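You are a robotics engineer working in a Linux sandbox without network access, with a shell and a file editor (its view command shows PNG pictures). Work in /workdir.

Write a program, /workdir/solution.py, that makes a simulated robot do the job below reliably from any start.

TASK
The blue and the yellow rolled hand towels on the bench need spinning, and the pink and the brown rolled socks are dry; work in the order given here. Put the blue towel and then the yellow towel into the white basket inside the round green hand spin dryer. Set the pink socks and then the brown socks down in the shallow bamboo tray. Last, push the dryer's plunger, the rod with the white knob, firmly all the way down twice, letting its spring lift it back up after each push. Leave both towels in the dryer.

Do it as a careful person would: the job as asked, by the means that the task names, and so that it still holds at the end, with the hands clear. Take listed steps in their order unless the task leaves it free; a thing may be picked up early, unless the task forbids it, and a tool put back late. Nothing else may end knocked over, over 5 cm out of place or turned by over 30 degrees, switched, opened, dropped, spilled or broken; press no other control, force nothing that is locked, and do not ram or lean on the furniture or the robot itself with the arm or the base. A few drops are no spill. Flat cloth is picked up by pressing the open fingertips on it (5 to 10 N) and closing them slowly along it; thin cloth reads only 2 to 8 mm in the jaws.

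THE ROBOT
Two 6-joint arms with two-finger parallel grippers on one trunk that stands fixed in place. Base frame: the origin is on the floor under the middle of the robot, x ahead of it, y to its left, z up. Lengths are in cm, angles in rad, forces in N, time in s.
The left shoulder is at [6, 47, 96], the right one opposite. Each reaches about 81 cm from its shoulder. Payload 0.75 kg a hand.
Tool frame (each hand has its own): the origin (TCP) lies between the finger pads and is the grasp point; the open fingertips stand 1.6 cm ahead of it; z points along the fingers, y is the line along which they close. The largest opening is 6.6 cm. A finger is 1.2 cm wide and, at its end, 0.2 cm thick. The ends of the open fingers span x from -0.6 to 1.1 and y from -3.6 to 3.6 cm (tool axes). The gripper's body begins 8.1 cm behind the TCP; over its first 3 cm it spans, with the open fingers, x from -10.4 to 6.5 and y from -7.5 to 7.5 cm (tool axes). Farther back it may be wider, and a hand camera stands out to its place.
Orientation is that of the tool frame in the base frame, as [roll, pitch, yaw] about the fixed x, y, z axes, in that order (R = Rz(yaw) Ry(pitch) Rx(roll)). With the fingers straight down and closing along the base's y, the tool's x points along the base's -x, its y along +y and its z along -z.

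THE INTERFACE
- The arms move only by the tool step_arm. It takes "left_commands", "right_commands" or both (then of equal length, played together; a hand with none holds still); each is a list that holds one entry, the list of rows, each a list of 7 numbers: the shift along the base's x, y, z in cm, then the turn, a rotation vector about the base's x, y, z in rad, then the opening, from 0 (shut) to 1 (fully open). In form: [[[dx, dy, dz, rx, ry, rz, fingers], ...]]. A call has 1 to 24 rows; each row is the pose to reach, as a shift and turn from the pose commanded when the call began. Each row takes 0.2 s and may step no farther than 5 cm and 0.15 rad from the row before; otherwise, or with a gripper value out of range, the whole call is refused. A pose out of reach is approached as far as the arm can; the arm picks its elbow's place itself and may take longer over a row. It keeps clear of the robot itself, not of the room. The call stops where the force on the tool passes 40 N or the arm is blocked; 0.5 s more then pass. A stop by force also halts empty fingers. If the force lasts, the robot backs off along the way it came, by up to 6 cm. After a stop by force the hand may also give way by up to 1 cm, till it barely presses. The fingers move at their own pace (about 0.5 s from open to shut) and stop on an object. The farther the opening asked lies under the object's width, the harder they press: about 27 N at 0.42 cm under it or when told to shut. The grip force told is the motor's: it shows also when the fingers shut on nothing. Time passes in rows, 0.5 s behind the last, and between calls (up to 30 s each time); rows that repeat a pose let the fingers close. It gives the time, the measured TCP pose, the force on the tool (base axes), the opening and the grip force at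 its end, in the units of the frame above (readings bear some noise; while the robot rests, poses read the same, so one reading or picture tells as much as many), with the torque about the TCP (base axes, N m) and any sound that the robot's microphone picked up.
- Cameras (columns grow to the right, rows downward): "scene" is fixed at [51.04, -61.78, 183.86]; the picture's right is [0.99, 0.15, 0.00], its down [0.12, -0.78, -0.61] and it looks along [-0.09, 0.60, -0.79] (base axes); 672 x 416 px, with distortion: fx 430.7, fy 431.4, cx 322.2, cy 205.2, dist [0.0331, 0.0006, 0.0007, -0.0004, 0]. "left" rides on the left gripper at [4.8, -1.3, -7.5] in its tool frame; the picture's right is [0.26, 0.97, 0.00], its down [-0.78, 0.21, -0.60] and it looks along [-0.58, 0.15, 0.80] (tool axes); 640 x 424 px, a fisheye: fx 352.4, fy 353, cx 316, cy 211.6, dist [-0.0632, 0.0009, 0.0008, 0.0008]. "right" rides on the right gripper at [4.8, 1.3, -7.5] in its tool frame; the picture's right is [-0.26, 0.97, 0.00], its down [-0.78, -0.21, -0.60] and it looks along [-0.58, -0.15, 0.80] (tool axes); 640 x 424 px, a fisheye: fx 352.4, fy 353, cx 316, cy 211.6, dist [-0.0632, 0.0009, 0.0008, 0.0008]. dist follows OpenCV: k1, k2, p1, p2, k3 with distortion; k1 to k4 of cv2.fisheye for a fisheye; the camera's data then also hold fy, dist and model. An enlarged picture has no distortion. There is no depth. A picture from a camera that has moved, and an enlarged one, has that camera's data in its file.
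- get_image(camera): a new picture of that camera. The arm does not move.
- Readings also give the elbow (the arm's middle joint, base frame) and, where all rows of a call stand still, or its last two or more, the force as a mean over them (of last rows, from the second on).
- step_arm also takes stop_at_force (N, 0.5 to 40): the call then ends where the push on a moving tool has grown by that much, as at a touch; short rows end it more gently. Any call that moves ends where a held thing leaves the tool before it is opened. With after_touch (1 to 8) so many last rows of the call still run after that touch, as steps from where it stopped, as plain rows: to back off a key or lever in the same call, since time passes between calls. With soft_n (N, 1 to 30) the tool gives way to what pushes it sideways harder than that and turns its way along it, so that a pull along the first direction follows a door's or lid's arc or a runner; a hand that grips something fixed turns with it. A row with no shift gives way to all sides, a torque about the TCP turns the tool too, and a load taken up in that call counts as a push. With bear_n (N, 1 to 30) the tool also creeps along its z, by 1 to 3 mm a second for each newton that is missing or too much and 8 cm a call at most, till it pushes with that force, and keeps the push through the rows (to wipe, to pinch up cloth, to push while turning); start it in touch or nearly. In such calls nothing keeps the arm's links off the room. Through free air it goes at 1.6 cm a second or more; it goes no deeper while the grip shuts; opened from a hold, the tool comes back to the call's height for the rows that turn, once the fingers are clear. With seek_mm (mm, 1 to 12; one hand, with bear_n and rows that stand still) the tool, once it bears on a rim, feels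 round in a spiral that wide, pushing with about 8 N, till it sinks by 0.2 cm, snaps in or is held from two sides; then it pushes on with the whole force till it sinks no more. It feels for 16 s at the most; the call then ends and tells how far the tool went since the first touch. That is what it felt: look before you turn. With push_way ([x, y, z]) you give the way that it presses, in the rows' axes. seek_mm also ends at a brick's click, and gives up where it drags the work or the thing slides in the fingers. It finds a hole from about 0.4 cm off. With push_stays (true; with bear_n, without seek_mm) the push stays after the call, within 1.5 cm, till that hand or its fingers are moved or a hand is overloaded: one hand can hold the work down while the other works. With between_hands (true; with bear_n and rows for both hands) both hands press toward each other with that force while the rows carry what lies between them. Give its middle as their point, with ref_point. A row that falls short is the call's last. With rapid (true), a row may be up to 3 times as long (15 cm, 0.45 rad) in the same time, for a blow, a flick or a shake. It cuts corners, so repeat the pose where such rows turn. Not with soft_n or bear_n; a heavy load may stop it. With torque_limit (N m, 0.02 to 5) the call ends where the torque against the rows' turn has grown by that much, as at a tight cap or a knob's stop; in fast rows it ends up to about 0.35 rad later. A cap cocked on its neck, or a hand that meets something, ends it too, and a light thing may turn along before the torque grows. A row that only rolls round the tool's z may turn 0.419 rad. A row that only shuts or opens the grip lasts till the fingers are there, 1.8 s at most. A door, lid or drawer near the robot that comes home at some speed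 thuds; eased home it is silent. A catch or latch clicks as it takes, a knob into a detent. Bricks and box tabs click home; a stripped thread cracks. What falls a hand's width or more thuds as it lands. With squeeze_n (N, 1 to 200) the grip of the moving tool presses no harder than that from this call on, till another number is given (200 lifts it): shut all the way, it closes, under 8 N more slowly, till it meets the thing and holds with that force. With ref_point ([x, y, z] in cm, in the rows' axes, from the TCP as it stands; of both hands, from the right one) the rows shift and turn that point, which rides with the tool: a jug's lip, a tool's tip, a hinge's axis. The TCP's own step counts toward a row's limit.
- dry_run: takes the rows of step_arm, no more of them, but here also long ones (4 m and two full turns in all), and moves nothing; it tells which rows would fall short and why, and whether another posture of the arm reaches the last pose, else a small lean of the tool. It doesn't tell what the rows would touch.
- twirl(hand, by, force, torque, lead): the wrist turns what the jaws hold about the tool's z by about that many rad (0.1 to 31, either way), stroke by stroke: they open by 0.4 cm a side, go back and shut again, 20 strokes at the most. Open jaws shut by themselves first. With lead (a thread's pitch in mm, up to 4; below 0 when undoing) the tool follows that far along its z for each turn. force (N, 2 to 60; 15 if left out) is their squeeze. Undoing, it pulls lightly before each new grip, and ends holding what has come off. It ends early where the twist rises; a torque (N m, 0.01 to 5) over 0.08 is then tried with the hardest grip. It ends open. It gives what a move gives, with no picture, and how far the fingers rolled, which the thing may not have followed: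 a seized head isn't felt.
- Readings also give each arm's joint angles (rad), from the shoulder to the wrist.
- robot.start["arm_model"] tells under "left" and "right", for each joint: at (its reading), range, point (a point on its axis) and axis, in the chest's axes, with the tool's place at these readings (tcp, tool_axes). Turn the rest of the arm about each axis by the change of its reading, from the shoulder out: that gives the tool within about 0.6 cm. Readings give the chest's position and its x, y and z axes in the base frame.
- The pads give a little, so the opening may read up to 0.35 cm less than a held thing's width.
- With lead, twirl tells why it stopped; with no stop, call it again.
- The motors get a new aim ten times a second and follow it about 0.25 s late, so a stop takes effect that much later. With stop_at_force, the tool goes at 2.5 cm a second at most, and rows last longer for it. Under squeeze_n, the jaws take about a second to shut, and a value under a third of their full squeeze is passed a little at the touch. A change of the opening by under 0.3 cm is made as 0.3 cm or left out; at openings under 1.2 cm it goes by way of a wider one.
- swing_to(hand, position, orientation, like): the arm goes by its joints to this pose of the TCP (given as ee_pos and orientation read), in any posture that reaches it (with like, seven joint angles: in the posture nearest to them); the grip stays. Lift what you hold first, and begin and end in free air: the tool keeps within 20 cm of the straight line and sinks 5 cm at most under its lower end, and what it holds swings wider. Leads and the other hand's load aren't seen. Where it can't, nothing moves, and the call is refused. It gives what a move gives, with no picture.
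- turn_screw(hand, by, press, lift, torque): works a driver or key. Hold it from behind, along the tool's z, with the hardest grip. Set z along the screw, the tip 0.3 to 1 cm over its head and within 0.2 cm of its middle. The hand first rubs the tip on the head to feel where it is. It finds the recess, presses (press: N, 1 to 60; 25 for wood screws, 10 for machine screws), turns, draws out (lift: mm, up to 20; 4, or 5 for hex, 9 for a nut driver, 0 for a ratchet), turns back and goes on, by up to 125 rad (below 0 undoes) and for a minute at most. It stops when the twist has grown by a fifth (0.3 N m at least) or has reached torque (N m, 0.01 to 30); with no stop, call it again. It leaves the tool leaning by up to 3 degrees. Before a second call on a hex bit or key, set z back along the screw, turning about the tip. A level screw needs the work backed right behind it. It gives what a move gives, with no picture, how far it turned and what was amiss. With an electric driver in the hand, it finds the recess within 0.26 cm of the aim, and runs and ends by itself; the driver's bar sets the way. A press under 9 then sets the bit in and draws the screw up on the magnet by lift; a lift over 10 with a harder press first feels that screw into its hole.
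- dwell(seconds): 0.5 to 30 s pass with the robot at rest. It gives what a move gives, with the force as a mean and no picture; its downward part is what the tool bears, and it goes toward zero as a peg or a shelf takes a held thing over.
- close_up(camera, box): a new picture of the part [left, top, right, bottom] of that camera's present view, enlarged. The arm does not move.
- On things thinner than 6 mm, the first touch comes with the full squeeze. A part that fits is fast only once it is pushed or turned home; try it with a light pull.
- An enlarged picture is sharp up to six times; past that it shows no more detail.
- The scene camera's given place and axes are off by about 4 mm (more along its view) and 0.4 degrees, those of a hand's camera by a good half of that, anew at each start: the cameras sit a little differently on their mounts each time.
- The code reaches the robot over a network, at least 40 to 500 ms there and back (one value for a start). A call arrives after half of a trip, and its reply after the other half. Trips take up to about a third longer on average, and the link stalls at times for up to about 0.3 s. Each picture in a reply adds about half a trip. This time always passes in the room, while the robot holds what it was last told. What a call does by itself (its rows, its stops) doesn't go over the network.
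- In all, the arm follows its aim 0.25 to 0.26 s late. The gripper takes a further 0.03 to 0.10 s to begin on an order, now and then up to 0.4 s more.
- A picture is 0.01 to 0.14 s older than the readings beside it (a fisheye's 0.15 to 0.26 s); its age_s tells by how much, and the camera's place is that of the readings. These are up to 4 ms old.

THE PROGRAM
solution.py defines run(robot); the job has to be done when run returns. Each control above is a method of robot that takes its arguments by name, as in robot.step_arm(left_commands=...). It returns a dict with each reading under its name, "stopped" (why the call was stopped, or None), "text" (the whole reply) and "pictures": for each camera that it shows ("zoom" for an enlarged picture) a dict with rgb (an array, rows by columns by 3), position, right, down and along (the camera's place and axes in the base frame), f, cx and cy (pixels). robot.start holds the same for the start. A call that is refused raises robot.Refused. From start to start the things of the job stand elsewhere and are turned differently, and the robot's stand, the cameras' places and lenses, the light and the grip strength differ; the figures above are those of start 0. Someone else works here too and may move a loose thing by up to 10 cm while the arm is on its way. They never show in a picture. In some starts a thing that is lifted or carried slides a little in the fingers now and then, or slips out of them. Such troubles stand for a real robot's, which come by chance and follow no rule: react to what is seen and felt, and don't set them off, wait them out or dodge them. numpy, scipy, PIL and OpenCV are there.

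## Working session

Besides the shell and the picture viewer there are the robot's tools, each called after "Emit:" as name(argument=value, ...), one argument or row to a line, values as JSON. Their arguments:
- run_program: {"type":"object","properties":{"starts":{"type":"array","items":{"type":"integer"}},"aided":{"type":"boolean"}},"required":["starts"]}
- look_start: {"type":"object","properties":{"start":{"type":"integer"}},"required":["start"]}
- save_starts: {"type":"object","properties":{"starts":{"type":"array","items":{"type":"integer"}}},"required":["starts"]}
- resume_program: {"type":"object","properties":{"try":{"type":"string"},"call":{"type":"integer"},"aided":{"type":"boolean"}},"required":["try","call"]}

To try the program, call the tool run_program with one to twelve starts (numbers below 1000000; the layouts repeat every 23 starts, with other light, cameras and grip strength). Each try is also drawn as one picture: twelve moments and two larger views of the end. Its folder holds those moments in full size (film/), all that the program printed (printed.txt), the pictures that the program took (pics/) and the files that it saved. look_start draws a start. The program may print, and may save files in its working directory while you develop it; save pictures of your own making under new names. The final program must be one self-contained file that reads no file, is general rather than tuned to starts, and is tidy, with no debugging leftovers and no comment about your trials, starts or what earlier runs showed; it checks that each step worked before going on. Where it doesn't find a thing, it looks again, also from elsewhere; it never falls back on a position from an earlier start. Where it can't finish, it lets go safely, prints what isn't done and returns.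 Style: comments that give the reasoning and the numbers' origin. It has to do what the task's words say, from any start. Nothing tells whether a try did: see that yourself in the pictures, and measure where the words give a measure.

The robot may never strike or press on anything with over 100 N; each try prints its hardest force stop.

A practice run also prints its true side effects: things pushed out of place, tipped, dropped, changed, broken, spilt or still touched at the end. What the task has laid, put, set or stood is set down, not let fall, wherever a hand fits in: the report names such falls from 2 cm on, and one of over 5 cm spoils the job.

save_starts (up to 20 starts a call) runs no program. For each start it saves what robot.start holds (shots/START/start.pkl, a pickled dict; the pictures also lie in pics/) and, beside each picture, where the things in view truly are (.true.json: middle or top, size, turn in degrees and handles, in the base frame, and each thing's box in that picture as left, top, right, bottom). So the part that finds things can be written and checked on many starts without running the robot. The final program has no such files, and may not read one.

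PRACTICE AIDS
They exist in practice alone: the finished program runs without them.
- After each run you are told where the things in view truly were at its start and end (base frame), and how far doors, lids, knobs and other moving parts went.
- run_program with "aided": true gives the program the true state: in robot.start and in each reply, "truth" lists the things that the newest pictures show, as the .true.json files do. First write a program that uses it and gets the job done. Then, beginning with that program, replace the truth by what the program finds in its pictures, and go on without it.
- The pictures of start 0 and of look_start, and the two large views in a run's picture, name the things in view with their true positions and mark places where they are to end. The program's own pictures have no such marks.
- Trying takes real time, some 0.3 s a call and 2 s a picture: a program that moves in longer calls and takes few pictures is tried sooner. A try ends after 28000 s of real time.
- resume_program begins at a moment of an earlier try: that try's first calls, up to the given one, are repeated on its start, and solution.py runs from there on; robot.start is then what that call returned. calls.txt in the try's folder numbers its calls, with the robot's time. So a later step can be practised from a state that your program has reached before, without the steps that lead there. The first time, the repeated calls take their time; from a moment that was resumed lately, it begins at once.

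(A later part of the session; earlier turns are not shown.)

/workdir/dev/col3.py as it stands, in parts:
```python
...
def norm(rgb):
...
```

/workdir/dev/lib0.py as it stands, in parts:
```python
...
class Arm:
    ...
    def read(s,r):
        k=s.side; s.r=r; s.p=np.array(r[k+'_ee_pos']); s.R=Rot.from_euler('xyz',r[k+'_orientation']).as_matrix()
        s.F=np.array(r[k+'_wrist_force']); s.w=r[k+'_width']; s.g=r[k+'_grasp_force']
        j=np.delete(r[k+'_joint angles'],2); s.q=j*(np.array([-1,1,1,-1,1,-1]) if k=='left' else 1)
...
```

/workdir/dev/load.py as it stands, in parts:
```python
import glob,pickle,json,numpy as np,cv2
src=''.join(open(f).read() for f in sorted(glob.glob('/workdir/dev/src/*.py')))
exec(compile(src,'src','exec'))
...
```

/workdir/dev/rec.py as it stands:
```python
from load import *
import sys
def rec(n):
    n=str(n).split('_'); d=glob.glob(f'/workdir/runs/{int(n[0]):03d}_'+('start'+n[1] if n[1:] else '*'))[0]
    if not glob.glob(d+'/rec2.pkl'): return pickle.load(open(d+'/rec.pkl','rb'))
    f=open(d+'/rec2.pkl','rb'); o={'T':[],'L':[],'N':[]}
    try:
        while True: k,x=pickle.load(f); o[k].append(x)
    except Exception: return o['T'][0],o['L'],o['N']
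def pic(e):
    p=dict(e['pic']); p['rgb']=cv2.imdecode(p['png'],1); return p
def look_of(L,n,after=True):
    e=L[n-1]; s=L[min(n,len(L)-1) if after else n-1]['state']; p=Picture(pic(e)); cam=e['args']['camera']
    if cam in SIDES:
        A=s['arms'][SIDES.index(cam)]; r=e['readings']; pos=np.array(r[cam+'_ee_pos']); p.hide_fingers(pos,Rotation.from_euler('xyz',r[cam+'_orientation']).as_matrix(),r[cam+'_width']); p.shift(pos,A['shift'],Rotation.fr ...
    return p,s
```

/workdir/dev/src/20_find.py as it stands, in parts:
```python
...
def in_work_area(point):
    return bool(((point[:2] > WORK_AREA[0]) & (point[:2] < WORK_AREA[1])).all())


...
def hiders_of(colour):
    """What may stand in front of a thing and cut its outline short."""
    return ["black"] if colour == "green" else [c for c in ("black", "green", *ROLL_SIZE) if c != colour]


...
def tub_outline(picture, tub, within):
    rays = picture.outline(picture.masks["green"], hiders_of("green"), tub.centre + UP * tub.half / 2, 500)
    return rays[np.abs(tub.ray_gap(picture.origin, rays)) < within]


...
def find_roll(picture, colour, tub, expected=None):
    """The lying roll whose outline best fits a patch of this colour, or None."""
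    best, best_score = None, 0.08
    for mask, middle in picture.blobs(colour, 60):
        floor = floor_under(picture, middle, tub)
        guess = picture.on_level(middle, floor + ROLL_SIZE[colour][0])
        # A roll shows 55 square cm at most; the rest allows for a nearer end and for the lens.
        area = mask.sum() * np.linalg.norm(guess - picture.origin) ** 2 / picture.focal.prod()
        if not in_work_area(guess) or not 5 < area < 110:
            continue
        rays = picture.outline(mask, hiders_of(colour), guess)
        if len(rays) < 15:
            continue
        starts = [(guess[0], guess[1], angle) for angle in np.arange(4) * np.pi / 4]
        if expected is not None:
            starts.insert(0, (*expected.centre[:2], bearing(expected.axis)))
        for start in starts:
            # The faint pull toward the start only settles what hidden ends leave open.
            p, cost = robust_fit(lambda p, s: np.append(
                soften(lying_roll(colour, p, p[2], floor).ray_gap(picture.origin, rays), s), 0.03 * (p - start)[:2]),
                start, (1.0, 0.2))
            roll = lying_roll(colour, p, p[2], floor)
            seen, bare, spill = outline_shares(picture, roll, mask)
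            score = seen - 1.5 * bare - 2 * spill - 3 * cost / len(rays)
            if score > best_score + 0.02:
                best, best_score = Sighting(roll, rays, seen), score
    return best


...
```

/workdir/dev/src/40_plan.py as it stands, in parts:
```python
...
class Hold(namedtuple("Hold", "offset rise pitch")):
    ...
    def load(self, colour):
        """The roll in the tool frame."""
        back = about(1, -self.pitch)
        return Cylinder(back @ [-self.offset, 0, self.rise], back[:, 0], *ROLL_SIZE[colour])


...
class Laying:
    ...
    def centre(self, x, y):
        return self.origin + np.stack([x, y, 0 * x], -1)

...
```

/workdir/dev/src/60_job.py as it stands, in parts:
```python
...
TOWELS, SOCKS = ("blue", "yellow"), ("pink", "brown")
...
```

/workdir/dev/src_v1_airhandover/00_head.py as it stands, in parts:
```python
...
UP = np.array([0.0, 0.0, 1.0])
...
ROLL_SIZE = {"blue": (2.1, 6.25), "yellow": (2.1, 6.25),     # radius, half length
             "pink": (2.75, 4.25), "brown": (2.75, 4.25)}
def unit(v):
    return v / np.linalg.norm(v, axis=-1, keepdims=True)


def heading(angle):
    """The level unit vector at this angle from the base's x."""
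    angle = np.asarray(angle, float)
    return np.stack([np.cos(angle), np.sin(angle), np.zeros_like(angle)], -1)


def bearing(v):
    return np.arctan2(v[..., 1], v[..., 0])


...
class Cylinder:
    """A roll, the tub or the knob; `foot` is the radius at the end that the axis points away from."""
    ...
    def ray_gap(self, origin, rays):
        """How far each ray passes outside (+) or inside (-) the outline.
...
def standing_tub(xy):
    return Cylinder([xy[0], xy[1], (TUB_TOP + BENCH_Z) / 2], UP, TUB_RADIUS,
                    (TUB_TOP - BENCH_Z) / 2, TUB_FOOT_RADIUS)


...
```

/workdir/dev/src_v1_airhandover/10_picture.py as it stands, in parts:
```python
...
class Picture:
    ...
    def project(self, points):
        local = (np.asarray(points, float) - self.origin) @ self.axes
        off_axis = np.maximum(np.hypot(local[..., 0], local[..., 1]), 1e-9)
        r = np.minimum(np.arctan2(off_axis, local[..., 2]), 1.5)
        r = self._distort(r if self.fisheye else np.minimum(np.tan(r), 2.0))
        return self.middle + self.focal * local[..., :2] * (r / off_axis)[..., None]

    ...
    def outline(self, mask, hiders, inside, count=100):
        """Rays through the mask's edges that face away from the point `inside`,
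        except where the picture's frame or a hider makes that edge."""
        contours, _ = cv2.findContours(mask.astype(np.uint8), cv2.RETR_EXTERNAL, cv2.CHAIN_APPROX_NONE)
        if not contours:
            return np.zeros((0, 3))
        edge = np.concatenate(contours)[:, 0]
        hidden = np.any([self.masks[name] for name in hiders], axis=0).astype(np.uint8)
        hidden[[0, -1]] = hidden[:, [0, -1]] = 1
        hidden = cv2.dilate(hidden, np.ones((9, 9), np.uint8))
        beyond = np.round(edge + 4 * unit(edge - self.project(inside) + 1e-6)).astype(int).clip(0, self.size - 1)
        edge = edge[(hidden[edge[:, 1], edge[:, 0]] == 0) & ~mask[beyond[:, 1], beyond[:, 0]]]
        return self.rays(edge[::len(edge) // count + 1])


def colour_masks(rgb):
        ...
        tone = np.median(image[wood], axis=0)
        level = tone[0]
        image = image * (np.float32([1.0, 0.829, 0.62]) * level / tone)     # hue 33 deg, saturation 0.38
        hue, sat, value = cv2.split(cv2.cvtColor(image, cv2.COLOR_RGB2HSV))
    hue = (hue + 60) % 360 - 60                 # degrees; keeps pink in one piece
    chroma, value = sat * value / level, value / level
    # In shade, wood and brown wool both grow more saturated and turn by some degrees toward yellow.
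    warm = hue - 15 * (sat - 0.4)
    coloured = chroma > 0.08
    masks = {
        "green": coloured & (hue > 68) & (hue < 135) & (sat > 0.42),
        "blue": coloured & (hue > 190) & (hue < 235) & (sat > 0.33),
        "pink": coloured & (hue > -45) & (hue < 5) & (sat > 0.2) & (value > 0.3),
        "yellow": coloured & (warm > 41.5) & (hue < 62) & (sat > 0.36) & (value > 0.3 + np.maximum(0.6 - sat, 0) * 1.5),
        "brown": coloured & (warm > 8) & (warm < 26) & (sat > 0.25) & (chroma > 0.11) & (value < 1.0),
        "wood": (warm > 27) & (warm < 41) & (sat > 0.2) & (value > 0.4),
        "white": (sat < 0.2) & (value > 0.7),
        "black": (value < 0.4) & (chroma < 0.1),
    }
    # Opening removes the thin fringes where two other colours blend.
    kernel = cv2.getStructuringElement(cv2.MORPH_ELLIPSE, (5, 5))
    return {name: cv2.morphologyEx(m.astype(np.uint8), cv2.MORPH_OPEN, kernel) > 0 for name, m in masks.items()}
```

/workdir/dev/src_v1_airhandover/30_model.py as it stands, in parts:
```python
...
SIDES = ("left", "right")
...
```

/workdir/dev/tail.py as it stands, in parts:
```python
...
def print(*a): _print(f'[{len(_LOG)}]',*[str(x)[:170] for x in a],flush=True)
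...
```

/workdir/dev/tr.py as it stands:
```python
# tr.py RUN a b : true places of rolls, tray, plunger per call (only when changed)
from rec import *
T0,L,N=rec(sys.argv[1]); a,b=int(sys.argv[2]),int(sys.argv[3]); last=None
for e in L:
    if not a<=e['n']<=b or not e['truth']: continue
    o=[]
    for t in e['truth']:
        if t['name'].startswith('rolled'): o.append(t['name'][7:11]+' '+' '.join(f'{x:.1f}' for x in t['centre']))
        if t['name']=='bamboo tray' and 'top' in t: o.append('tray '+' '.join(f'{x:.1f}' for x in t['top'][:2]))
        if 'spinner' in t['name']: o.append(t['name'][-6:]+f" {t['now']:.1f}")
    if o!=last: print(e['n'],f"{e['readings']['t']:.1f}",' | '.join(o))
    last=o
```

View /workdir/dev/a.png

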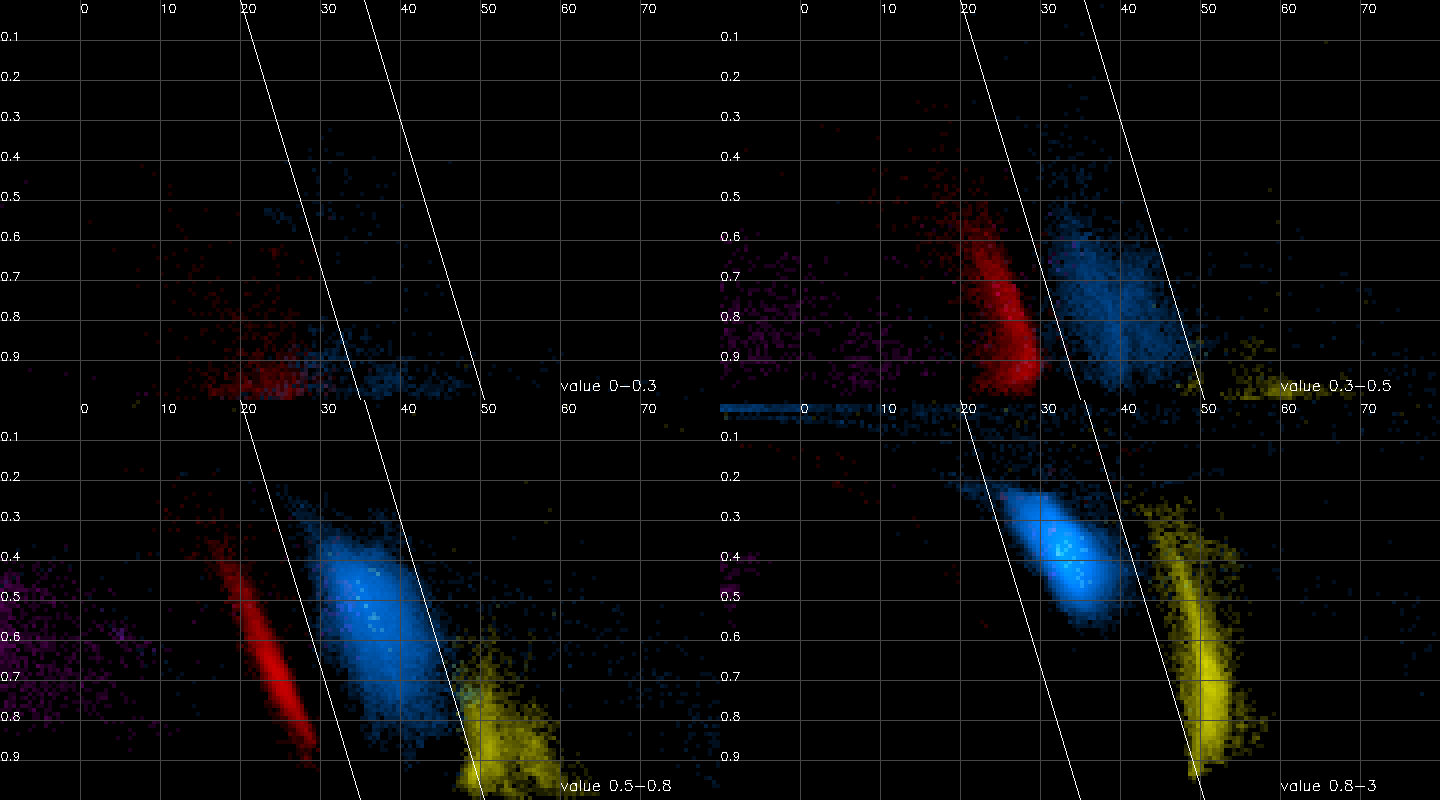

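```bash
cd /workdir/dev; cp -r src src_v2; python3 - <<'E'
p='src/10_picture.py'; s=open(p).read()
s=s.replace('''    coloured = chroma > 0.08
''','''    coloured = chroma > 0.08
    # The yellow towel keeps a hue of 47 degrees and more; wood comes up to that in deep shade only.
    yellowish = ((warm > 41.5) | (hue > 46 + 25 * np.maximum(0.6 - value, 0))) & (hue < 65)
''')
s=s.replace('''        "yellow": coloured & (warm > 41.5) & (hue < 62) & (sat > 0.36) & (value > 0.3 + np.maximum(0.6 - sat, 0) * 1.5),
''','''        "yellow": yellowish & (sat > 0.26) & (value > 0.3 + np.maximum(0.6 - sat, 0) * 1.8),
''')
s=s.replace('''"wood": (warm > 27) & (warm < 41) & (sat''','''"wood": (warm > 27) & (warm < 41) & ~yellowish & (sat''')
s=s.replace('''face away from the point `inside`''','''face away from the pixel `inside`''')
s=s.replace("unit(edge - self.project(inside) + 1e-6)","unit(edge - inside + 1e-6)")
open(p,'w').write(s)
p='src/20_find.py'; s=open(p).read()
s=s.replace('''    rays = picture.outline(picture.masks["green"], hiders_of("green"), tub.centre + UP * tub.half / 2, 500)
''','''    inside = picture.project(tub.centre + UP * tub.half / 2)
    rays = picture.outline(picture.masks["green"], hiders_of("green"), inside, 500)
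''')
a=s.index("        if not in_work_area(guess) or not 5 < area < 110:"); b=s.index("        for start in starts:")
s=s[:a]+'''        starts = [(*guess[:2], angle) for angle in np.arange(4) * np.pi / 4 if in_work_area(guess) and 5 < area < 110]
        # Seen from close by and end on, it looks larger still, so the expected place is tried regardless.
        if expected is not None and (starts or expected.ray_gap(picture.origin, picture.rays([middle]))[0] < 0):
            starts.insert(0, (*expected.centre[:2], bearing(expected.axis)))
        rays = picture.outline(mask, hiders_of(colour), middle) if starts else []
        if len(rays) < 15:
            continue
'''+s[b:]
open(p,'w').write(s)
E
cat > t17.py <<'E'
# regression of find_roll on recorded pictures: share and error against the true place (offset by the scene camera's error)
from rec import *
out=[]
for run in sys.argv[2:]:
    T0,L,N=rec(run); last=None
    for e in L:
        if 'pic' not in e or e['n']<4 or e['control']=='step_arm' or e['state']['tub'] is None: continue
        p,s=look_of(L,e['n']); s0=e['state']; tub=standing_tub(s['tub'])
        tr=[t for t in (e['truth'] or []) if t['name'].startswith('rolled')]
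        for c in ROLL_SIZE:
            if any(a['colour']==c for a in s0['arms']): continue
            ex=Cylinder(*s0['rolls'][c],*ROLL_SIZE[c]) if c in s0['rolls'] else None
            r=find_roll(p,c,tub,ex)
            cand=[np.array(t['centre']) for t in tr if ('towel' in t['name'])==(c in TOWELS)]
            err=min([np.linalg.norm((r.roll.centre-x)[:2]) for x in cand],default=-1) if r else None
            out.append((run,e['n'],c,e['args']['camera'],r and r.share,err))
pickle.dump(out,open(sys.argv[1],'wb'))
E
R="12_20 13_0 13_10 13_17 13_13"
mkdir -p old; sed 's#/workdir/dev/src/#/workdir/dev/src_v2/#' load.py > old/load.py; cp rec.py t17.py old/
(cd old; python3 t17.py ../o_old.pkl $R) & python3 t17.py o_new.pkl $R; wait
cat > t18.py <<'E'
import pickle,numpy as np
a,b=pickle.load(open('o_old.pkl','rb')),pickle.load(open('o_new.pkl','rb'))
print(len(a),sum(x[4] is not None for x in a),sum(x[4] is not None for x in b))
f=lambda x:'-' if x[4] is None else f'{x[4]:.2f}/{x[5]:.1f}'
for x,y in zip(a,b):
    if (x[4] is None)!=(y[4] is None) or (x[4] and (abs(x[5]-y[5])>.5 or y[5]>3)): print(x[:4],f(x),f(y))
E
python3 t18.py
```

```text
894 536 547
('12_20', 51, 'pink', 'right') 0.16/3.6 0.16/3.6
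('12_20', 61, 'brown', 'left') 0.43/3.0 0.43/3.0
('12_20', 66, 'yellow', 'scene') - 0.11/0.9
('12_20', 87, 'yellow', 'scene') - 0.12/0.4
('12_20', 95, 'yellow', 'scene') - 0.12/1.0
('12_20', 96, 'yellow', 'scene') - 0.11/1.0
('12_20', 110, 'blue', 'right') 0.23/7.2 0.23/7.2
('12_20', 122, 'blue', 'right') 0.21/7.3 0.21/7.3
('13_0', 7, 'pink', 'right') 0.64/4.7 0.64/4.7
('13_0', 9, 'pink', 'right') 0.57/5.3 0.57/5.3
('13_0', 15, 'pink', 'right') 0.56/22.1 0.56/22.1
('13_0', 29, 'pink', 'left') 0.15/4.3 0.15/4.3
('13_0', 47, 'yellow', 'right') - 0.95/0.2
('13_0', 47, 'pink', 'right') 0.99/3.2 0.99/3.2
('13_0', 57, 'yellow', 'right') - 0.92/0.4
('13_0', 57, 'brown', 'right') 0.55/4.2 0.55/4.2
('13_0', 67, 'yellow', 'right') - 1.00/0.1
('13_0', 77, 'yellow', 'right') - 1.00/0.3
('13_0', 87, 'pink', 'right') 0.97/3.7 0.97/3.7
('13_0', 93, 'pink', 'right') 0.33/23.9 0.33/23.9
('13_0', 141, 'yellow', 'scene') 0.64/2.1 0.79/1.1
('13_0', 149, 'yellow', 'scene') 0.67/2.0 0.83/1.2
('13_0', 150, 'yellow', 'scene') 0.70/2.0 0.84/1.3
('13_0', 153, 'blue', 'right') 0.39/4.9 0.39/4.9
('13_0', 153, 'yellow', 'right') 0.41/0.1 0.47/1.2
('13_0', 163, 'yellow', 'right') 0.49/2.3 0.58/0.6
('13_0', 173, 'yellow', 'right') 0.54/1.3 0.65/4.8
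('13_10', 5, 'yellow', 'right') 0.32/3.2 0.33/3.2
('13_10', 15, 'yellow', 'scene') 0.85/3.3 0.89/2.6
('13_10', 24, 'yellow', 'scene') 0.85/3.3 0.88/2.6
('13_10', 25, 'yellow', 'scene') 0.86/3.3 0.88/2.5
('13_10', 43, 'yellow', 'scene') - 0.46/1.4
('13_10', 62, 'yellow', 'scene') 0.66/0.4 0.79/2.7
('13_10', 78, 'yellow', 'scene') 0.79/0.3 0.88/2.4
('13_10', 87, 'yellow', 'scene') 0.78/0.5 0.87/2.4
('13_10', 115, 'yellow', 'scene') 0.78/0.6 0.87/2.6
('13_10', 116, 'yellow', 'scene') 0.79/0.5 0.87/2.4
('13_17', 39, 'brown', 'right') - 0.14/11.6
('13_17', 47, 'pink', 'right') 0.60/22.6 0.60/22.6
('13_17', 62, 'yellow', 'left') 0.46/2.7 0.89/0.5
('13_17', 70, 'yellow', 'left') 0.59/1.4 0.86/0.8
('13_17', 87, 'pink', 'right') 0.68/6.1 0.68/6.1
('13_17', 101, 'yellow', 'scene') 0.44/1.4 0.43/0.8
('13_17', 102, 'yellow', 'scene') 0.44/1.3 0.43/0.8
('13_17', 103, 'yellow', 'scene') 0.31/2.3 0.33/0.5
('13_17', 122, 'yellow', 'scene') 0.35/3.2 0.41/0.7
('13_17', 124, 'yellow', 'scene') - 0.32/0.5
('13_17', 142, 'yellow', 'scene') 0.35/3.0 0.41/0.8
('13_17', 157, 'blue', 'right') 0.72/4.5 0.72/4.5
('13_13', 15, 'brown', 'left') 0.18/5.5 0.18/5.5
('13_13', 25, 'yellow', 'right') 0.93/3.7 1.00/2.6
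('13_13', 27, 'yellow', 'right') 0.93/3.5 0.99/3.3
('13_13', 69, 'pink', 'right') 0.66/23.5 0.66/23.5
('13_13', 78, 'yellow', 'scene') 0.67/0.7 0.82/1.4
('13_13', 110, 'yellow', 'scene') 0.88/0.4 0.95/1.1
('13_13', 119, 'yellow', 'scene') 0.86/1.3 0.93/0.6
```

```bash
cd /workdir/dev; python3 r.py 13_13 66 74 | cut -c1-150;  python3 v.py 13_13 4 480 69 69m 25 25m; cp a.png m0.png; python3 v.py 13_17 4 480 47 47m 87 87m; python3 -c "
import cv2,numpy as np
cv2.imwrite('a.png',np.vstack([cv2.imread('m0.png'),cv2.imread('a.png')]))"; python3 r.py 13_17 44 50 | cut -c1-150; python3 r.py 13_13 | grep -n STOP;  python3 r.py 13_16 | grep -n STOP; python3 r.py 13_13 118 143 | cut -c1-150; python3 tr.py 13_13 118 143 | sed 's/hand.*lunger/ /'
```

```text
66 174s deliver/pick/move_to rx6 at 29.4 11.4 93.2 w1.4 F 6 24 -4
67 180s travel/travel_to/travel rx19 at 40.6 -7.4 109.8 w1.4 F 3 3 5
68 180s put_down/glance/scene_picture
69 180s put_down/look/hand_picture r shift -0.3 0.6 0.2 twist -0.5 -6.3 6.0 pi(53.4 55.8)
70 189s lay_down/travel_to/travel rx15 at 38.1 -18.9 121.0 w1.4 F -5 -4 -4
71 193s lay_down/travel_to/travel rx14 at 41.0 -6.5 96.9 w1.4 F 6 2 5
72 195s lay_down/settle_at/move_to rx4 at 40.9 -6.7 93.0 w1.4 F 5 4 8
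73 196s put_down/lay_down/set_fingers rx1 at 41.0 -6.7 92.8 w5.2 F 14 9 9
74 198s put_down/lay_down/move_to rx5 at 40.8 -6.9 96.7 w5.2 F -2 -2 -10
44 105s deliver/pick/move_to rx6 at 40.0 6.9 92.5 w1.5 F 10 22 -4
45 110s travel/travel_to/travel rx11 at 52.9 -10.2 109.6 w1.5 F -21 -16 -14
46 110s put_down/glance/scene_picture
47 110s put_down/look/hand_picture r shift 1.2 -2.6 0.6 twist -1.4 -4.5 1.7 pi(61.6 23.2)
48 118s lay_down/travel_to/travel rx17 at 43.7 -24.3 124.7 w1.5 F -13 -8 -14
49 122s lay_down/travel_to/travel rx17 at 53.3 -9.6 97.0 w1.5 F 0 -0 5
50 124s lay_down/settle_at/move_to rx4 at 53.4 -9.7 93.3 w1.5 F 4 3 8
128:128 320s pump/push_down/press_down rx1 at 40.3 -26.6 103.9 w1.6 F -8 -4 14 STOP
138:138 341s pump/push_down/press_down rx1 at 40.6 -26.7 103.9 w1.4 F -9 -4 14 STOP
119:119 249s pump/push_down/press_down rx1 at 55.3 -32.0 104.7 w1.5 F -12 -4 13 STOP
118 295s locate/glance/scene_picture
119 295s pump/glance/scene_picture
120 302s travel/go_home/travel lx7 at 31.1 47.2 115.6 w6.5 F 12 -1 10
121 304s travel/travel_to/travel rx8 at 40.5 -26.1 113.6 w6.6 F -16 -9 -15
122 304s find_knob/look/hand_picture r shift -0.2 -0.1 0.4 twist -1.2 -4.4 5.4 ye(41.4 -7.0)
123 309s pump/push_down/set_fingers rx1 at 40.8 -26.4 113.4 w1.6 F -0 -1 1
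124 311s push_down/settle_at/move_to rx4 at 40.4 -26.4 110.6 w1.6 F 17 9 10
125 315s pump/push_down/press_down rx15 at 40.4 -26.6 104.7 w1.7 F 14 7 27
126 317s pump/push_down/press_down rx4 at 40.3 -26.6 103.2 w1.7 F 11 6 32
127 318s pump/push_down/press_down rx1 at 40.3 -26.6 102.7 w1.7 F 11 5 33
128 320s pump/push_down/press_down rx1 at 40.3 -26.6 103.9 w1.6 F -8 -4 14 STOP
129 322s pump/settle_at/move_to rx9 at 40.6 -26.4 112.5 w1.6 F -17 -10 -14
130 324s pump/settle_at/move_to rx3 at 40.4 -26.6 114.3 w1.6 F -2 0 -10
131 326s _run_code/pump/set_fingers rx1 at 40.4 -26.5 114.4 w6.6 F 2 2 -5
132 326s find_knob/look/hand_picture r shift -0.2 -0.2 0.3 twist -0.7 -3.6 5.1
133 330s pump/push_down/set_fingers rx1 at 40.4 -26.7 114.7 w1.4 F 6 4 2
134 332s push_down/settle_at/move_to rx5 at 40.7 -26.6 110.0 w1.4 F 18 9 11
135 336s pump/push_down/press_down rx14 at 40.6 -26.6 104.7 w1.4 F 14 8 28
136 338s pump/push_down/press_down rx4 at 40.6 -26.6 103.2 w1.4 F 13 5 32
137 339s pump/push_down/press_down rx1 at 40.6 -26.6 102.7 w1.4 F 13 6 32
138 341s pump/push_down/press_down rx1 at 40.6 -26.7 103.9 w1.4 F -9 -4 14 STOP
139 344s pump/settle_at/move_to rx9 at 40.7 -26.3 112.5 w1.4 F -17 -10 -14
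140 345s pump/settle_at/move_to rx3 at 40.3 -26.5 114.2 w1.4 F -2 0 -12
141 347s _run_code/pump/set_fingers rx1 at 40.2 -26.6 114.4 w6.6 F 5 4 -3
142 347s find_knob/look/hand_picture r shift -0.1 -0.2 0.2 twist -0.4 -3.0 4.9
143 351s withdraw/go_home/travel rx8 at 30.0 -47.0 115.8 w6.6 F 12 1 10
118 294.8   -0.0 | basket 1.0
125 315.0   4.8 | basket 5245.9
126 316.8   6.3 | basket 9005.0
127 318.0   6.9 | basket 11355.7
128 319.5   5.6 | basket 13985.2
129 322.3   -0.0 | basket 16512.9
130 323.9   -0.0 | basket 17069.7
131 325.5   -0.0 | basket 17292.5
132 325.5   -0.0 | basket 17316.9
133 330.2   -0.0 | basket 17320.7
135 336.3   4.8 | basket 22555.0
136 338.1   6.3 | basket 26317.1
137 339.3   6.8 | basket 28878.9
138 340.8   5.6 | basket 31494.4
139 343.8   -0.0 | basket 34142.7
140 345.4   -0.0 | basket 34660.8
141 346.8   -0.0 | basket 34845.6
142 346.8   -0.0 | basket 34871.3
143 350.7   -0.0 | basket 34884.2
```

View /workdir/dev/a.png

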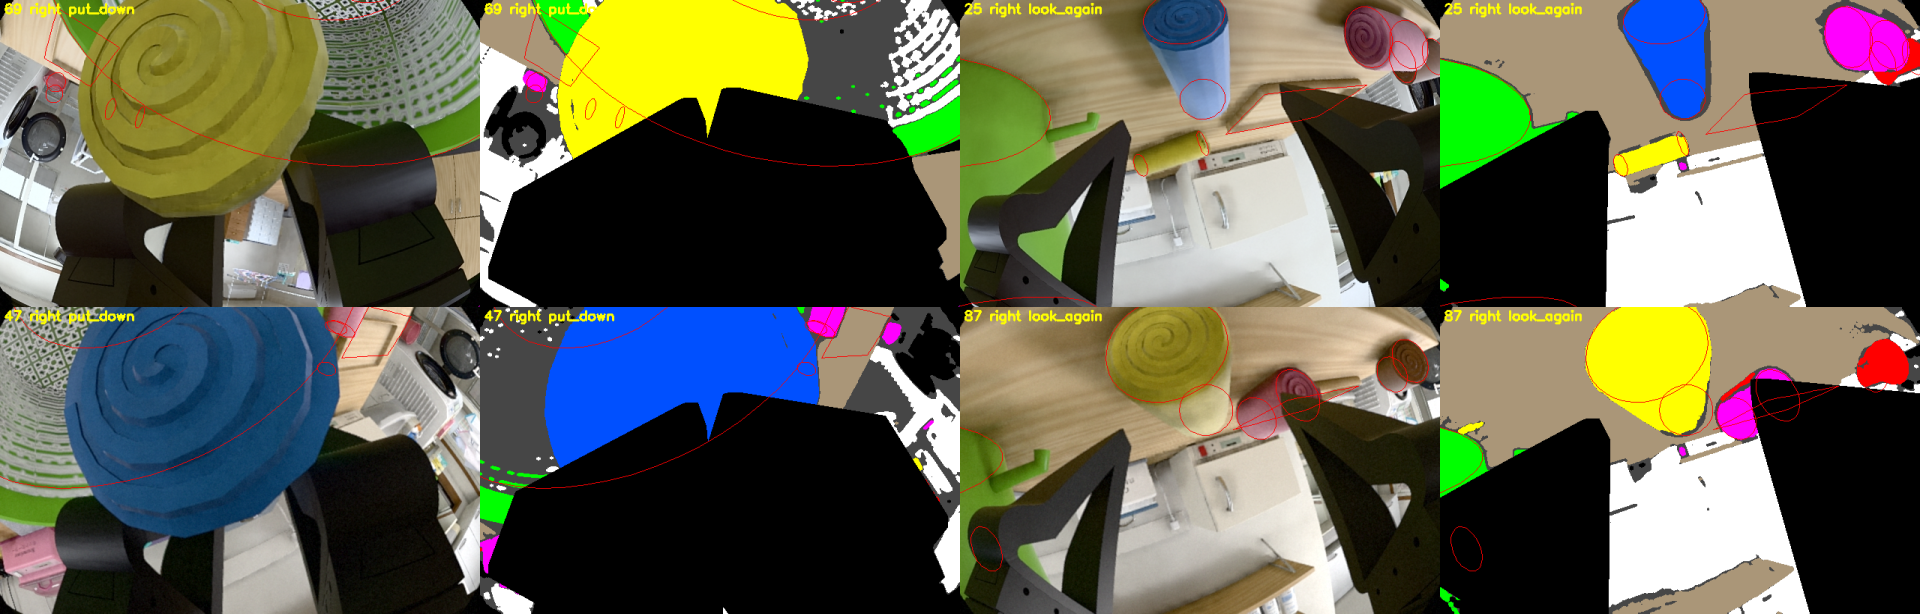

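```bash
cd /workdir/dev
cat > t19.py <<'E'
from rec import *
for run in sys.argv[1:]:
    T0,L,N=rec(run); s=L[-1]['state']
    d=[t for t in T0 if t['name']=='hand spin dryer'][0]; tub=np.array(d['centre'])-1.3*heading(np.radians(d['yaw'])); tray=np.array([t for t in T0 if t['name']=='bamboo tray' and 'top' in t][0]['top'])
    print(run,'scene offset tub',(s['tub']-tub)[:2].round(1),'tray',(s['tray']-tray)[:2].round(1))
    for i,side in enumerate(SIDES):
        o=[]
        for e in L:
            if e['args'].get('camera')==side:
                A=L[min(e['n'],len(L)-1)]['state']['arms'][i]; o.append(f"{e['stack'][-3][:3]}({A['shift'][0]:.1f} {A['shift'][1]:.1f} {A['shift'][2]:.1f})")
        print('  ',side[0],' '.join(o))
E
python3 t19.py 10_5 12_20 13_10 13_11 13_13 13_16 13_17; for r in 7_4 10_5 12_20 13_0 13_10 13_11 13_13 13_16 13_17; do echo $r; python3 r.py $r | grep press_down | head -5| sed 's/.*press_down//' | tr '\n' ';'; echo; done; grep -h "stopped in" ../runs/013_start0/printed.txt; grep -n "passed its" ../runs/013_start13/calls.txt | head -3
```

```text
10_5 scene offset tub [-0.8 -0.6] tray [-0.1 -2.4]
   l ins(-0.3 -0.6 -0.1) pic(-0.8 -1.0 -0.8) pic(-0.8 -1.0 -0.8) put(-0.8 -1.0 -0.4) ins(-0.4 -1.0 -0.5) pic(-1.0 -0.9 0.1) pic(-1.0 -0.9 0.1) put(-1.0 -0.9 -0.6) ins(-0.6 -0.8 -1.1)
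   r ins(-0.1 -1.0 -0.3) pic(-0.1 0.3 -0.7) pic(-0.1 0.2 -0.9) put(-0.3 -0.1 -0.7) ins(-0.5 -0.4 -0.6) pic(-0.2 -0.4 0.1) pic(-0.1 -0.5 0.3) pic(-0.1 -0.4 0.4) put(-0.3 0.6 0.1) pic(-1.1 0.7 -0.2) pic(-1.1 0.7 -0.4) put(-1.2 -0.4 0.2) ins(-0.6 -0.6 -0.7) fin(-0.6 -0.3 -0.6) fin(-0.3 -0.2 -0.5) fin(-0.2 0.0 -0.4)
12_20 scene offset tub [-1.  -0.4] tray [-0.7 -1.3]
   l ins(-0.8 -0.1 -0.4) loo(-0.5 -0.3 -0.5) loo(-0.5 -0.2 -0.5) put(-0.5 -0.2 -0.2) ins(-0.5 -0.2 -0.4) loo(-0.8 -0.5 0.2) loo(-0.8 -0.4 0.2) put(-0.8 -0.4 0.1) ins(-0.3 -0.4 -0.6)
   r ins(-1.5 -0.2 0.1) loo(-1.3 0.2 -0.4) loo(-1.3 0.2 -0.4) put(-1.1 0.1 0.2) ins(-0.9 0.1 0.2) loo(-1.0 -0.1 -0.1) loo(-1.1 -0.1 -0.1) loo(-0.9 -0.1 -0.2) loo(-0.9 -0.1 -0.1) put(-1.1 -0.3 0.2) ins(-1.1 -0.2 0.4) fin(-1.0 -0.5 0.1) fin(-0.8 -0.6 0.0) fin(-0.7 -0.7 -0.1)
13_10 scene offset tub [0.1 0.5] tray [-0.3 -1.3]
   l ins(0.1 1.3 -0.1) loo(0.1 1.4 0.1) loo(0.1 1.4 0.4) put(0.1 0.8 -0.1) loo(0.1 0.5 0.6) loo(0.1 0.4 0.5) loo(0.1 0.3 0.0) put(0.1 0.3 0.0) ins(0.2 0.3 -0.2) loo(0.6 0.5 0.7) loo(0.6 0.5 0.7) loo(0.8 1.0 0.8) loo(0.7 0.9 0.9) put(0.3 0.6 0.1) ins(0.7 0.3 -0.6)
   r ins(-0.1 0.6 0.2) loo(-0.1 0.4 -0.2) loo(0.1 0.3 -0.3) put(-0.1 0.4 -0.2) ins(-0.0 0.4 0.1) loo(0.2 0.1 -0.5) loo(0.3 0.3 -0.4) put(0.0 0.6 -0.2) ins(-0.1 1.1 -0.1) fin(-0.2 0.5 -0.2) fin(-0.1 0.5 -0.3) fin(-0.3 0.6 -0.2)
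13_11 scene offset tub [ 0.4 -1.1] tray [-0.3 -2.1]
   l ins(-0.1 0.1 0.2) loo(-0.0 -0.6 0.2) loo(0.1 -0.7 0.2) put(-0.2 -1.0 0.7) ins(-0.1 -0.5 1.1) loo(0.2 -0.1 0.1) loo(0.2 -0.0 -0.0) put(0.4 -0.3 0.1) loo(0.1 -0.6 -0.0) loo(0.2 -0.8 0.1) put(0.7 -0.2 0.2) ins(0.1 -0.6 0.1) loo(0.2 -1.1 -0.4) loo(0.2 -1.1 -0.4) put(0.2 -1.1 -0.2) ins(0.2 -1.0 -0.3) loo(0.2 -1.2 0.1) loo(0.1 -1.1 0.2) put(0.0 -1.2 0.0) ins(0.2 -1.3 -0.2)
   r ins(0.5 -1.3 -0.2) fin(0.7 -1.4 0.2) fin(0.8 -1.4 0.3) fin(0.7 -1.3 0.3)
13_13 scene offset tub [0.2 0.5] tray [ 0.4 -0.1]
   l ins(0.2 0.4 0.3) loo(0.1 0.3 0.2) loo(0.0 0.3 0.2) put(0.5 0.5 0.3) loo(1.0 0.3 -0.4) loo(1.1 0.3 -0.4) put(0.9 0.3 -0.0) loo(0.4 0.6 0.0) loo(0.3 0.6 0.0) put(0.3 0.6 0.0) ins(1.0 0.2 0.1) loo(0.8 0.6 0.2) loo(0.8 0.6 0.3) put(0.8 0.6 0.2) ins(1.0 0.3 -0.3)
   r ins(-0.1 0.4 0.4) loo(-0.4 0.8 0.4) loo(-0.5 0.8 0.3) put(-0.7 0.6 0.4) ins(-0.3 1.0 0.5) loo(-0.5 0.2 -0.0) loo(-0.5 0.1 0.1) put(-0.3 0.6 0.2) ins(-0.5 0.4 0.6) fin(-0.2 -0.1 0.4) fin(-0.2 -0.2 0.3) fin(-0.1 -0.2 0.2)
13_16 scene offset tub [-0.   0.1] tray [ 0.4 -2. ]
   l ins(0.2 0.3 0.0) loo(-0.3 0.2 0.0) loo(-0.3 0.2 0.0) put(-0.1 -0.2 -0.0) loo(0.0 -0.4 -0.2) loo(0.1 -0.4 -0.1) put(0.1 -0.4 -0.1) ins(0.5 -0.1 -0.0) loo(0.3 -0.4 0.2) loo(0.3 -0.5 0.2) put(-0.0 -0.1 -0.4) ins(0.2 -0.2 -0.5)
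   r ins(-0.4 -0.7 0.9) loo(-0.3 -2.1 0.8) loo(-0.4 -2.1 0.7) put(-0.5 -1.6 -0.0) ins(0.1 -1.1 -0.3) ins(0.6 -0.7 0.2) loo(-0.3 -0.7 -0.5) loo(-0.3 -0.6 -0.5) put(-0.9 0.5 0.8) ins(-0.1 -0.0 1.0) fin(-0.1 -0.0 0.7) fin(-0.2 0.0 0.5) fin(-0.4 0.2 0.2)
13_17 scene offset tub [0.3 0.4] tray [ 0.7 -0. ]
   l ins(0.4 0.8 -0.4) loo(0.4 0.7 -0.1) loo(0.4 0.7 -0.2) put(0.5 0.4 -0.3) ins(0.5 0.8 -0.2) loo(0.4 0.5 -0.2) loo(0.5 0.5 -0.2) loo(0.4 0.7 -0.3) loo(0.5 0.7 -0.3) put(0.4 0.3 -0.2) loo(0.4 0.4 -0.5) loo(0.4 0.4 -0.5) put(0.4 0.4 -0.2) ins(0.2 0.2 -0.1) loo(0.2 0.2 0.1) loo(0.2 0.2 0.1) put(0.2 0.2 0.1) ins(0.6 0.0 -0.6)
   r ins(-0.5 -0.1 0.9) loo(-0.2 -1.6 0.1) loo(-0.2 -1.5 0.0) loo(0.3 -1.8 -0.5) loo(0.4 -1.8 -0.7) loo(0.5 -1.8 -0.9) put(1.2 -2.6 0.6) ins(0.9 -2.5 0.1) loo(1.7 -2.0 -0.9) loo(1.7 -1.9 -1.0) put(1.2 -1.1 -0.5) ins(0.1 -0.5 0.6) fin(-0.3 -0.3 0.3) fin(-0.6 -0.2 0.4) fin(-0.9 0.1 0.3)
7_4

10_5
 rx14 at 44.9 -51.7 104.4 w1.4 F 17 -2 25; rx3 at 44.9 -51.7 103.2 w1.4 F 12 -1 27; rx2 at 44.8 -51.7 102.7 w1.5 F 12 -2 30; rx1 at 44.9 -51.7 102.2 w1.5 F 12 -3 30; rx1 at 44.9 -51.7 101.8 w1.5 F 12 -3 31;
12_20
 rx14 at 41.9 -26.5 103.9 w1.4 F 13 8 18; rx3 at 41.9 -26.5 102.9 w1.4 F 12 8 21; rx1 at 42.0 -26.5 102.6 w1.4 F 11 6 20; rx1 at 41.9 -26.5 102.2 w1.4 F 12 7 24; rx1 at 41.9 -26.5 102.3 w1.4 F 11 5 28;
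13_0
 rx14 at 54.2 -31.7 105.3 w1.5 F 20 4 22; rx5 at 54.2 -31.7 103.6 w1.5 F 12 1 26; rx2 at 54.2 -31.8 102.7 w1.5 F 11 1 28; rx1 at 54.2 -31.8 102.6 w1.5 F 10 0 34; rx14 at 54.0 -32.1 105.3 w1.5 F 20 5 22;
13_10
 rx14 at 52.1 -13.7 105.7 w1.5 F 11 10 21; rx6 at 52.0 -13.7 103.7 w1.5 F 7 7 25; rx3 at 52.1 -13.8 102.9 w1.5 F 3 4 28; rx1 at 52.1 -13.8 102.5 w1.6 F 2 3 29; rx1 at 52.0 -13.8 102.2 w1.6 F 1 2 29;
13_11
 rx14 at 45.9 -22.9 104.9 w1.5 F 15 10 21; rx4 at 45.9 -22.9 103.4 w1.5 F 9 6 26; rx2 at 46.0 -22.9 102.7 w1.5 F 6 4 26; rx1 at 46.0 -22.9 102.6 w1.5 F 8 5 34; rx14 at 45.8 -22.8 105.2 w1.5 F 15 8 22;
13_13
 rx15 at 40.4 -26.6 104.7 w1.7 F 14 7 27; rx4 at 40.3 -26.6 103.2 w1.7 F 11 6 32; rx1 at 40.3 -26.6 102.7 w1.7 F 11 5 33; rx1 at 40.3 -26.6 103.9 w1.6 F -8 -4 14 STOP; rx14 at 40.6 -26.6 104.7 w1.4 F 14 8 28;
13_16
 rx14 at 55.4 -32.1 105.6 w1.5 F 16 5 25; rx6 at 55.3 -32.0 103.3 w1.5 F 10 3 31; rx2 at 55.3 -32.0 102.8 w1.5 F 7 3 31; rx1 at 55.4 -32.0 102.6 w1.5 F 8 4 36; rx1 at 55.3 -32.0 104.7 w1.5 F -12 -4 13 STOP;
13_17
 rx14 at 53.3 -30.1 104.9 w1.5 F 15 6 21; rx4 at 53.3 -30.1 103.4 w1.5 F 10 3 24; rx2 at 53.3 -30.1 102.8 w1.5 F 12 3 24; rx1 at 53.3 -30.1 102.7 w1.5 F 12 3 31; rx13 at 53.6 -29.9 104.9 w1.6 F 18 8 21;
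[117] deliver pink: stopped in row 4 (left hand): the force on the tool passed its limit at 40 N (the readings are from after the stop); the commanded pose is now the measured 
```

```bash
cd /workdir/dev; cat > t20.py <<'E'
# true error of the read TCP along the tool's y (from the held roll) against the estimated shift
from rec import *
E=[]
for run in sys.argv[1:]:
    T0,L,N=rec(run); s=L[-1]['state']
    d=[t for t in T0 if t['name']=='hand spin dryer'][0]; tub=np.array(d['centre'])-1.3*heading(np.radians(d['yaw'])); off=(s['tub']-tub)*[1,1,0]
    o=[]
    for e in L:
        if e['control']!='step_arm' or not e['truth'] or e['stack'][-3:-1] not in (['deliver','pick'],['lay_down','travel_to']): continue
        for i,A in enumerate(e['state']['arms']):
            if not A['colour'] or e['stack'][-1]=='set_fingers': continue
            r=e['readings']; sd=SIDES[i]; pos=np.array(r[sd+'_ee_pos']); R=A['twist']@Rotation.from_euler('xyz',r[sd+'_orientation']).as_matrix()
            c=min([np.array(t['centre']) for t in e['truth'] if t['name'].startswith('rolled')],key=lambda c:np.linalg.norm(c-pos),default=None)
            if c is None or np.linalg.norm(c-pos)>6: continue
            t=(c-pos)@R[:,1]; est=(A['shift']-off)@R[:,1]; E.append((t,est))
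            o.append(f"{sd[0]}{e['n']}{e['stack'][-3][0]} {t:.1f}/{est:.1f}")
    print(run,' '.join(o))
E=np.array(E); print('rms true',E[:,0].std(),'est',E[:,1].std(),'diff',(E[:,0]-E[:,1]).std())
E
python3 t20.py 10_5 12_20 13_0 13_10 13_11 13_13 13_16 13_17
```

```text
10_5 r16l 0.1/0.4 r34d -0.3/0.8 r38l 0.2/1.3 r50d -0.3/-1.0 r54l -0.1/0.2 l77l -0.3/-0.3 l92d -0.5/-0.3 l96l 0.2/0.0
12_20 r12d 0.2/0.6 r16l -0.2/0.2 r41d 0.2/-0.0 r45l 0.4/0.0 l64d 0.1/0.3 l68l 0.1/0.2 l84d 0.1/-0.2 l89l -0.2/0.1
13_0 r12d 0.6/1.1 r16l 0.1/0.4 l34d 0.1/0.8 l38l -0.0/0.4 r90d 1.3/1.1 r94l -0.1/0.5 r95l 0.3/0.5 l112d 0.1/0.5 l116l -0.1/0.4 l124l -0.1/0.5 l139d 0.1/0.3 l143l -0.0/0.5
13_10 r12d 0.1/0.1 r17l -0.0/-0.2 l35d 0.3/0.6 l39l -0.1/0.3 r51d -0.1/-0.2 r55l -0.1/-0.0 l75d 0.1/-0.0 l80l 0.0/0.2 l105d 0.1/-0.0 l109l 0.1/0.1
13_11 l12d 0.1/0.4 l16l 0.4/-0.6 l17l 0.3/-0.5 l34d -0.4/0.4 l39l -0.8/-0.7 l50d -0.0/-0.3 l54l 1.0/0.9 l55l 0.2/0.8 l71d -0.2/-0.1 l75l 0.1/-0.0 l90d -0.1/0.0 l94l 0.0/-0.2
13_13 l12d 0.2/-0.2 l16l 0.2/-0.2 r30d 0.9/0.5 r34l 0.4/-0.3 l50d -0.2/0.5 l54l -0.3/-0.5 r66d 0.9/-0.1 r70l -0.1/-0.1 r71l -0.0/0.1 l89d 0.0/0.2 l93l 0.0/0.1 l108d -0.1/-0.6 l112l 0.1/-0.1
13_16 r12d -0.0/-0.1 r16l 0.4/-0.9 l38d -0.7/0.0 l42l -0.4/-0.2 r54d -0.0/-0.6 r58l 0.7/0.7 r59l 0.4/1.0 l76d -0.4/-0.4 l80l -0.0/0.5 l95d -0.1/0.3 l99l 0.2/0.1
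13_17 l12d 0.1/0.2 l16l -0.3/0.1 r44d -1.8/-1.9 r48l -0.2/-2.8 r49l -0.9/-2.7 l73d -0.0/0.3 l78l -0.3/0.0 r90d -2.0/-2.8 r94l -0.9/-1.4 l112d 0.1/0.0 l116l -0.1/0.1 l131d 0.0/0.0 l136l 0.1/0.1
rms true 0.4566811649705471 est 0.7280670890282346 diff 0.5587130083564895
```

```bash
cd /workdir/dev; cat > t21.py <<'E'
from rec import *
for run,ns,sd in (('13_13',(67,70,71),'right'),('13_17',(45,48,49),'right'),('13_0',(91,94,95),'right'),('13_11',(15,16,17),'left'),('13_16',(57,58,59),'right')):
    T0,L,N=rec(run)
    for n in ns: print(run,n,np.delete(L[n-1]['readings'][sd+'_joint angles'],2))
P=[]
for run in '10_5 12_20 13_0 13_10 13_11 13_13 13_16 13_17'.split():
    T0,L,N=rec(run); o=[]
    for e in L:
        if e['control']=='step_arm' and 'press_down' not in e['stack']:
            sd='left' if 'left_commands' in e['args'] else 'right'; r=e['readings']; o.append((r[sd+'_joint angles'][3],np.linalg.norm(r[sd+'_wrist_force'])))
    o=np.array(o); print(run,' '.join(f"{lo:.1f}:{o[(o[:,0]>=lo)&(o[:,0]<lo+.1),1].max(initial=0):.0f}" for lo in np.arange(.4,1.4,.1)))
E
python3 t21.py; python3 r.py 13_0 112 117 p; python3 r.py 13_13 | awk '{print $1,$2,$3,$4}' | sed -n 1,60p | tr '\n' ';' | cut -c1-3000
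```

```text
13_13 67 [ 0.63  0.54  0.79  0.61  1.67 -1.83]
13_13 70 [ 0.6   0.2   0.82  0.23  1.86 -2.08]
13_13 71 [ 0.64  0.63  1.04  0.57  1.5  -1.97]
13_17 45 [0.65 0.52 0.8  0.15 1.22 0.39]
13_17 48 [ 0.61  0.01  1.06 -0.01  1.44  0.55]
13_17 49 [0.66 0.57 1.17 0.22 0.88 0.35]
13_0 91 [ 0.52  0.55  0.76 -0.09  1.26 -0.24]
13_0 94 [ 0.68  0.12  0.8  -0.05  1.58 -0.14]
13_0 95 [ 0.53  0.59  1.11 -0.04  0.94 -0.23]
13_11 15 [0.92 0.63 0.73 0.15 0.99 0.15]
13_11 16 [ 0.78  0.5   0.42  0.32  1.22 -0.03]
13_11 17 [0.9  0.97 0.42 0.2  1.24 0.14]
13_16 57 [0.6  0.55 0.75 0.19 1.27 0.26]
13_16 58 [0.41 0.11 0.86 0.06 1.62 0.53]
13_16 59 [0.57 0.59 1.13 0.23 0.94 0.24]
10_5 0.4:0 0.5:34 0.6:36 0.7:27 0.8:31 0.9:29 1.0:29 1.1:25 1.2:23 1.3:7
12_20 0.4:0 0.5:34 0.6:32 0.7:35 0.8:26 0.9:13 1.0:25 1.1:25 1.2:20 1.3:0
13_0 0.4:0 0.5:36 0.6:36 0.7:38 0.8:32 0.9:31 1.0:27 1.1:27 1.2:26 1.3:21
13_10 0.4:0 0.5:35 0.6:35 0.7:33 0.8:30 0.9:31 1.0:26 1.1:22 1.2:26 1.3:20
13_11 0.4:31 0.5:0 0.6:36 0.7:35 0.8:30 0.9:27 1.0:25 1.1:25 1.2:8 1.3:18
13_13 0.4:0 0.5:0 0.6:15 0.7:34 0.8:32 0.9:28 1.0:27 1.1:25 1.2:24 1.3:10
13_16 0.4:27 0.5:33 0.6:35 0.7:33 0.8:30 0.9:27 1.0:24 1.1:26 1.2:24 1.3:5
13_17 0.4:0 0.5:32 0.6:36 0.7:34 0.8:31 0.9:32 1.0:28 1.1:23 1.2:25 1.3:0
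112 258s deliver/pick/move_to lx6 at 52.2 22.9 95.4 w2.3 F -0 0 -9
      plan_release c0.8 -0.10 4.07 -3.13 -0.15 -0.25 0.34 pos 65.2 33.7 88.7
113 260s travel/travel_to/travel lx6 at 64.7 34.0 97.1 w2.3 F -29 7 -6
114 260s put_down/glance/scene_picture tray(65.66 29.91 1.57)
115 260s put_down/look/hand_picture l shift -1.0 0.6 -0.2 twist 5.0 -0.0 0.9
      plan_release c0.8 -0.06 3.83 -3.15 -0.14 -0.27 0.32 pos 65.5 33.7 88.7
116 262s lay_down/travel_to/travel lx3 at 65.6 33.6 92.8 w2.3 F -34 9 -6
117 264s lay_down/settle_at/move_to lx5 at 65.5 33.5 91.2 w2.3 F -34 9 -5 STOP
1 0s survey/pictures/scene_picture tray(51.95;2 0s survey/glance/scene_picture bl(44.9;3 0s locate/glance/scene_picture ;4 7s travel/travel_to/travel lx8;5 7s inspect/look/hand_picture l;6 13s travel/travel_to/travel lx6;7 13s look_again/look/hand_picture l;8 16s deliver/pick/move_to lx3;9 16s look_again/look/hand_picture l;10 19s pick/settle_at/move_to lx4;11 23s deliver/pick/set_fingers lx1;12 25s deliver/pick/move_to lx6;13 29s travel/travel_to/travel lx7;14 29s put_down/glance/scene_picture ;15 29s put_down/look/hand_picture l;16 34s lay_down/travel_to/travel lx4;17 36s lay_down/settle_at/move_to lx4;18 38s put_down/lay_down/set_fingers lx1;19 40s put_down/lay_down/move_to lx5;20 40s locate/glance/scene_picture ;21 49s travel/go_home/travel lx12;22 52s travel/travel_to/travel rx9;23 52s inspect/look/hand_picture r;24 62s travel/travel_to/travel rx13;25 62s look_again/look/hand_picture r;26 66s deliver/pick/move_to rx4;27 66s look_again/look/hand_picture r;28 70s pick/settle_at/move_to rx5;29 74s deliver/pick/set_fingers rx1;30 76s deliver/pick/move_to rx6;31 81s travel/travel_to/travel rx12;32 81s put_down/glance/scene_picture ;33 81s put_down/look/hand_picture r;34 90s lay_down/travel_to/travel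 rx21;35 92s lay_down/settle_at/move_to rx4;36 93s put_down/lay_down/set_fingers rx1;37 96s put_down/lay_down/move_to rx5;38 100s put_down/travel_to/travel rx10;39 104s travel/travel_to/travel rx11;40 104s inspect/look/hand_picture r;41 104s locate/glance/scene_picture ;42 104s locate/glance/scene_picture ;43 112s travel/go_home/travel rx14;44 116s travel/travel_to/travel lx15;45 116s look_again/look/hand_picture l;46 119s deliver/pick/move_to lx3;47 119s look_again/look/hand_picture l;48 122s pick/settle_at/move_to lx4;49 126s deliver/pick/set_fingers lx1;50 128s deliver/pick/move_to lx6;51 134s travel/travel_to/travel lx13;52 134s put_down/glance/scene_picture ;53 134s put_down/look/hand_picture l;54 140s lay_down/travel_to/travel lx5;55 142s lay_down/settle_at/move_to lx4;56 144s put_down/lay_down/set_fingers lx1;57 145s put_down/lay_down/move_to lx4;58 145s locate/glance/scene_picture ;59 154s travel/go_home/travel lx13;60 161s travel/travel_to/travel rx21;
```

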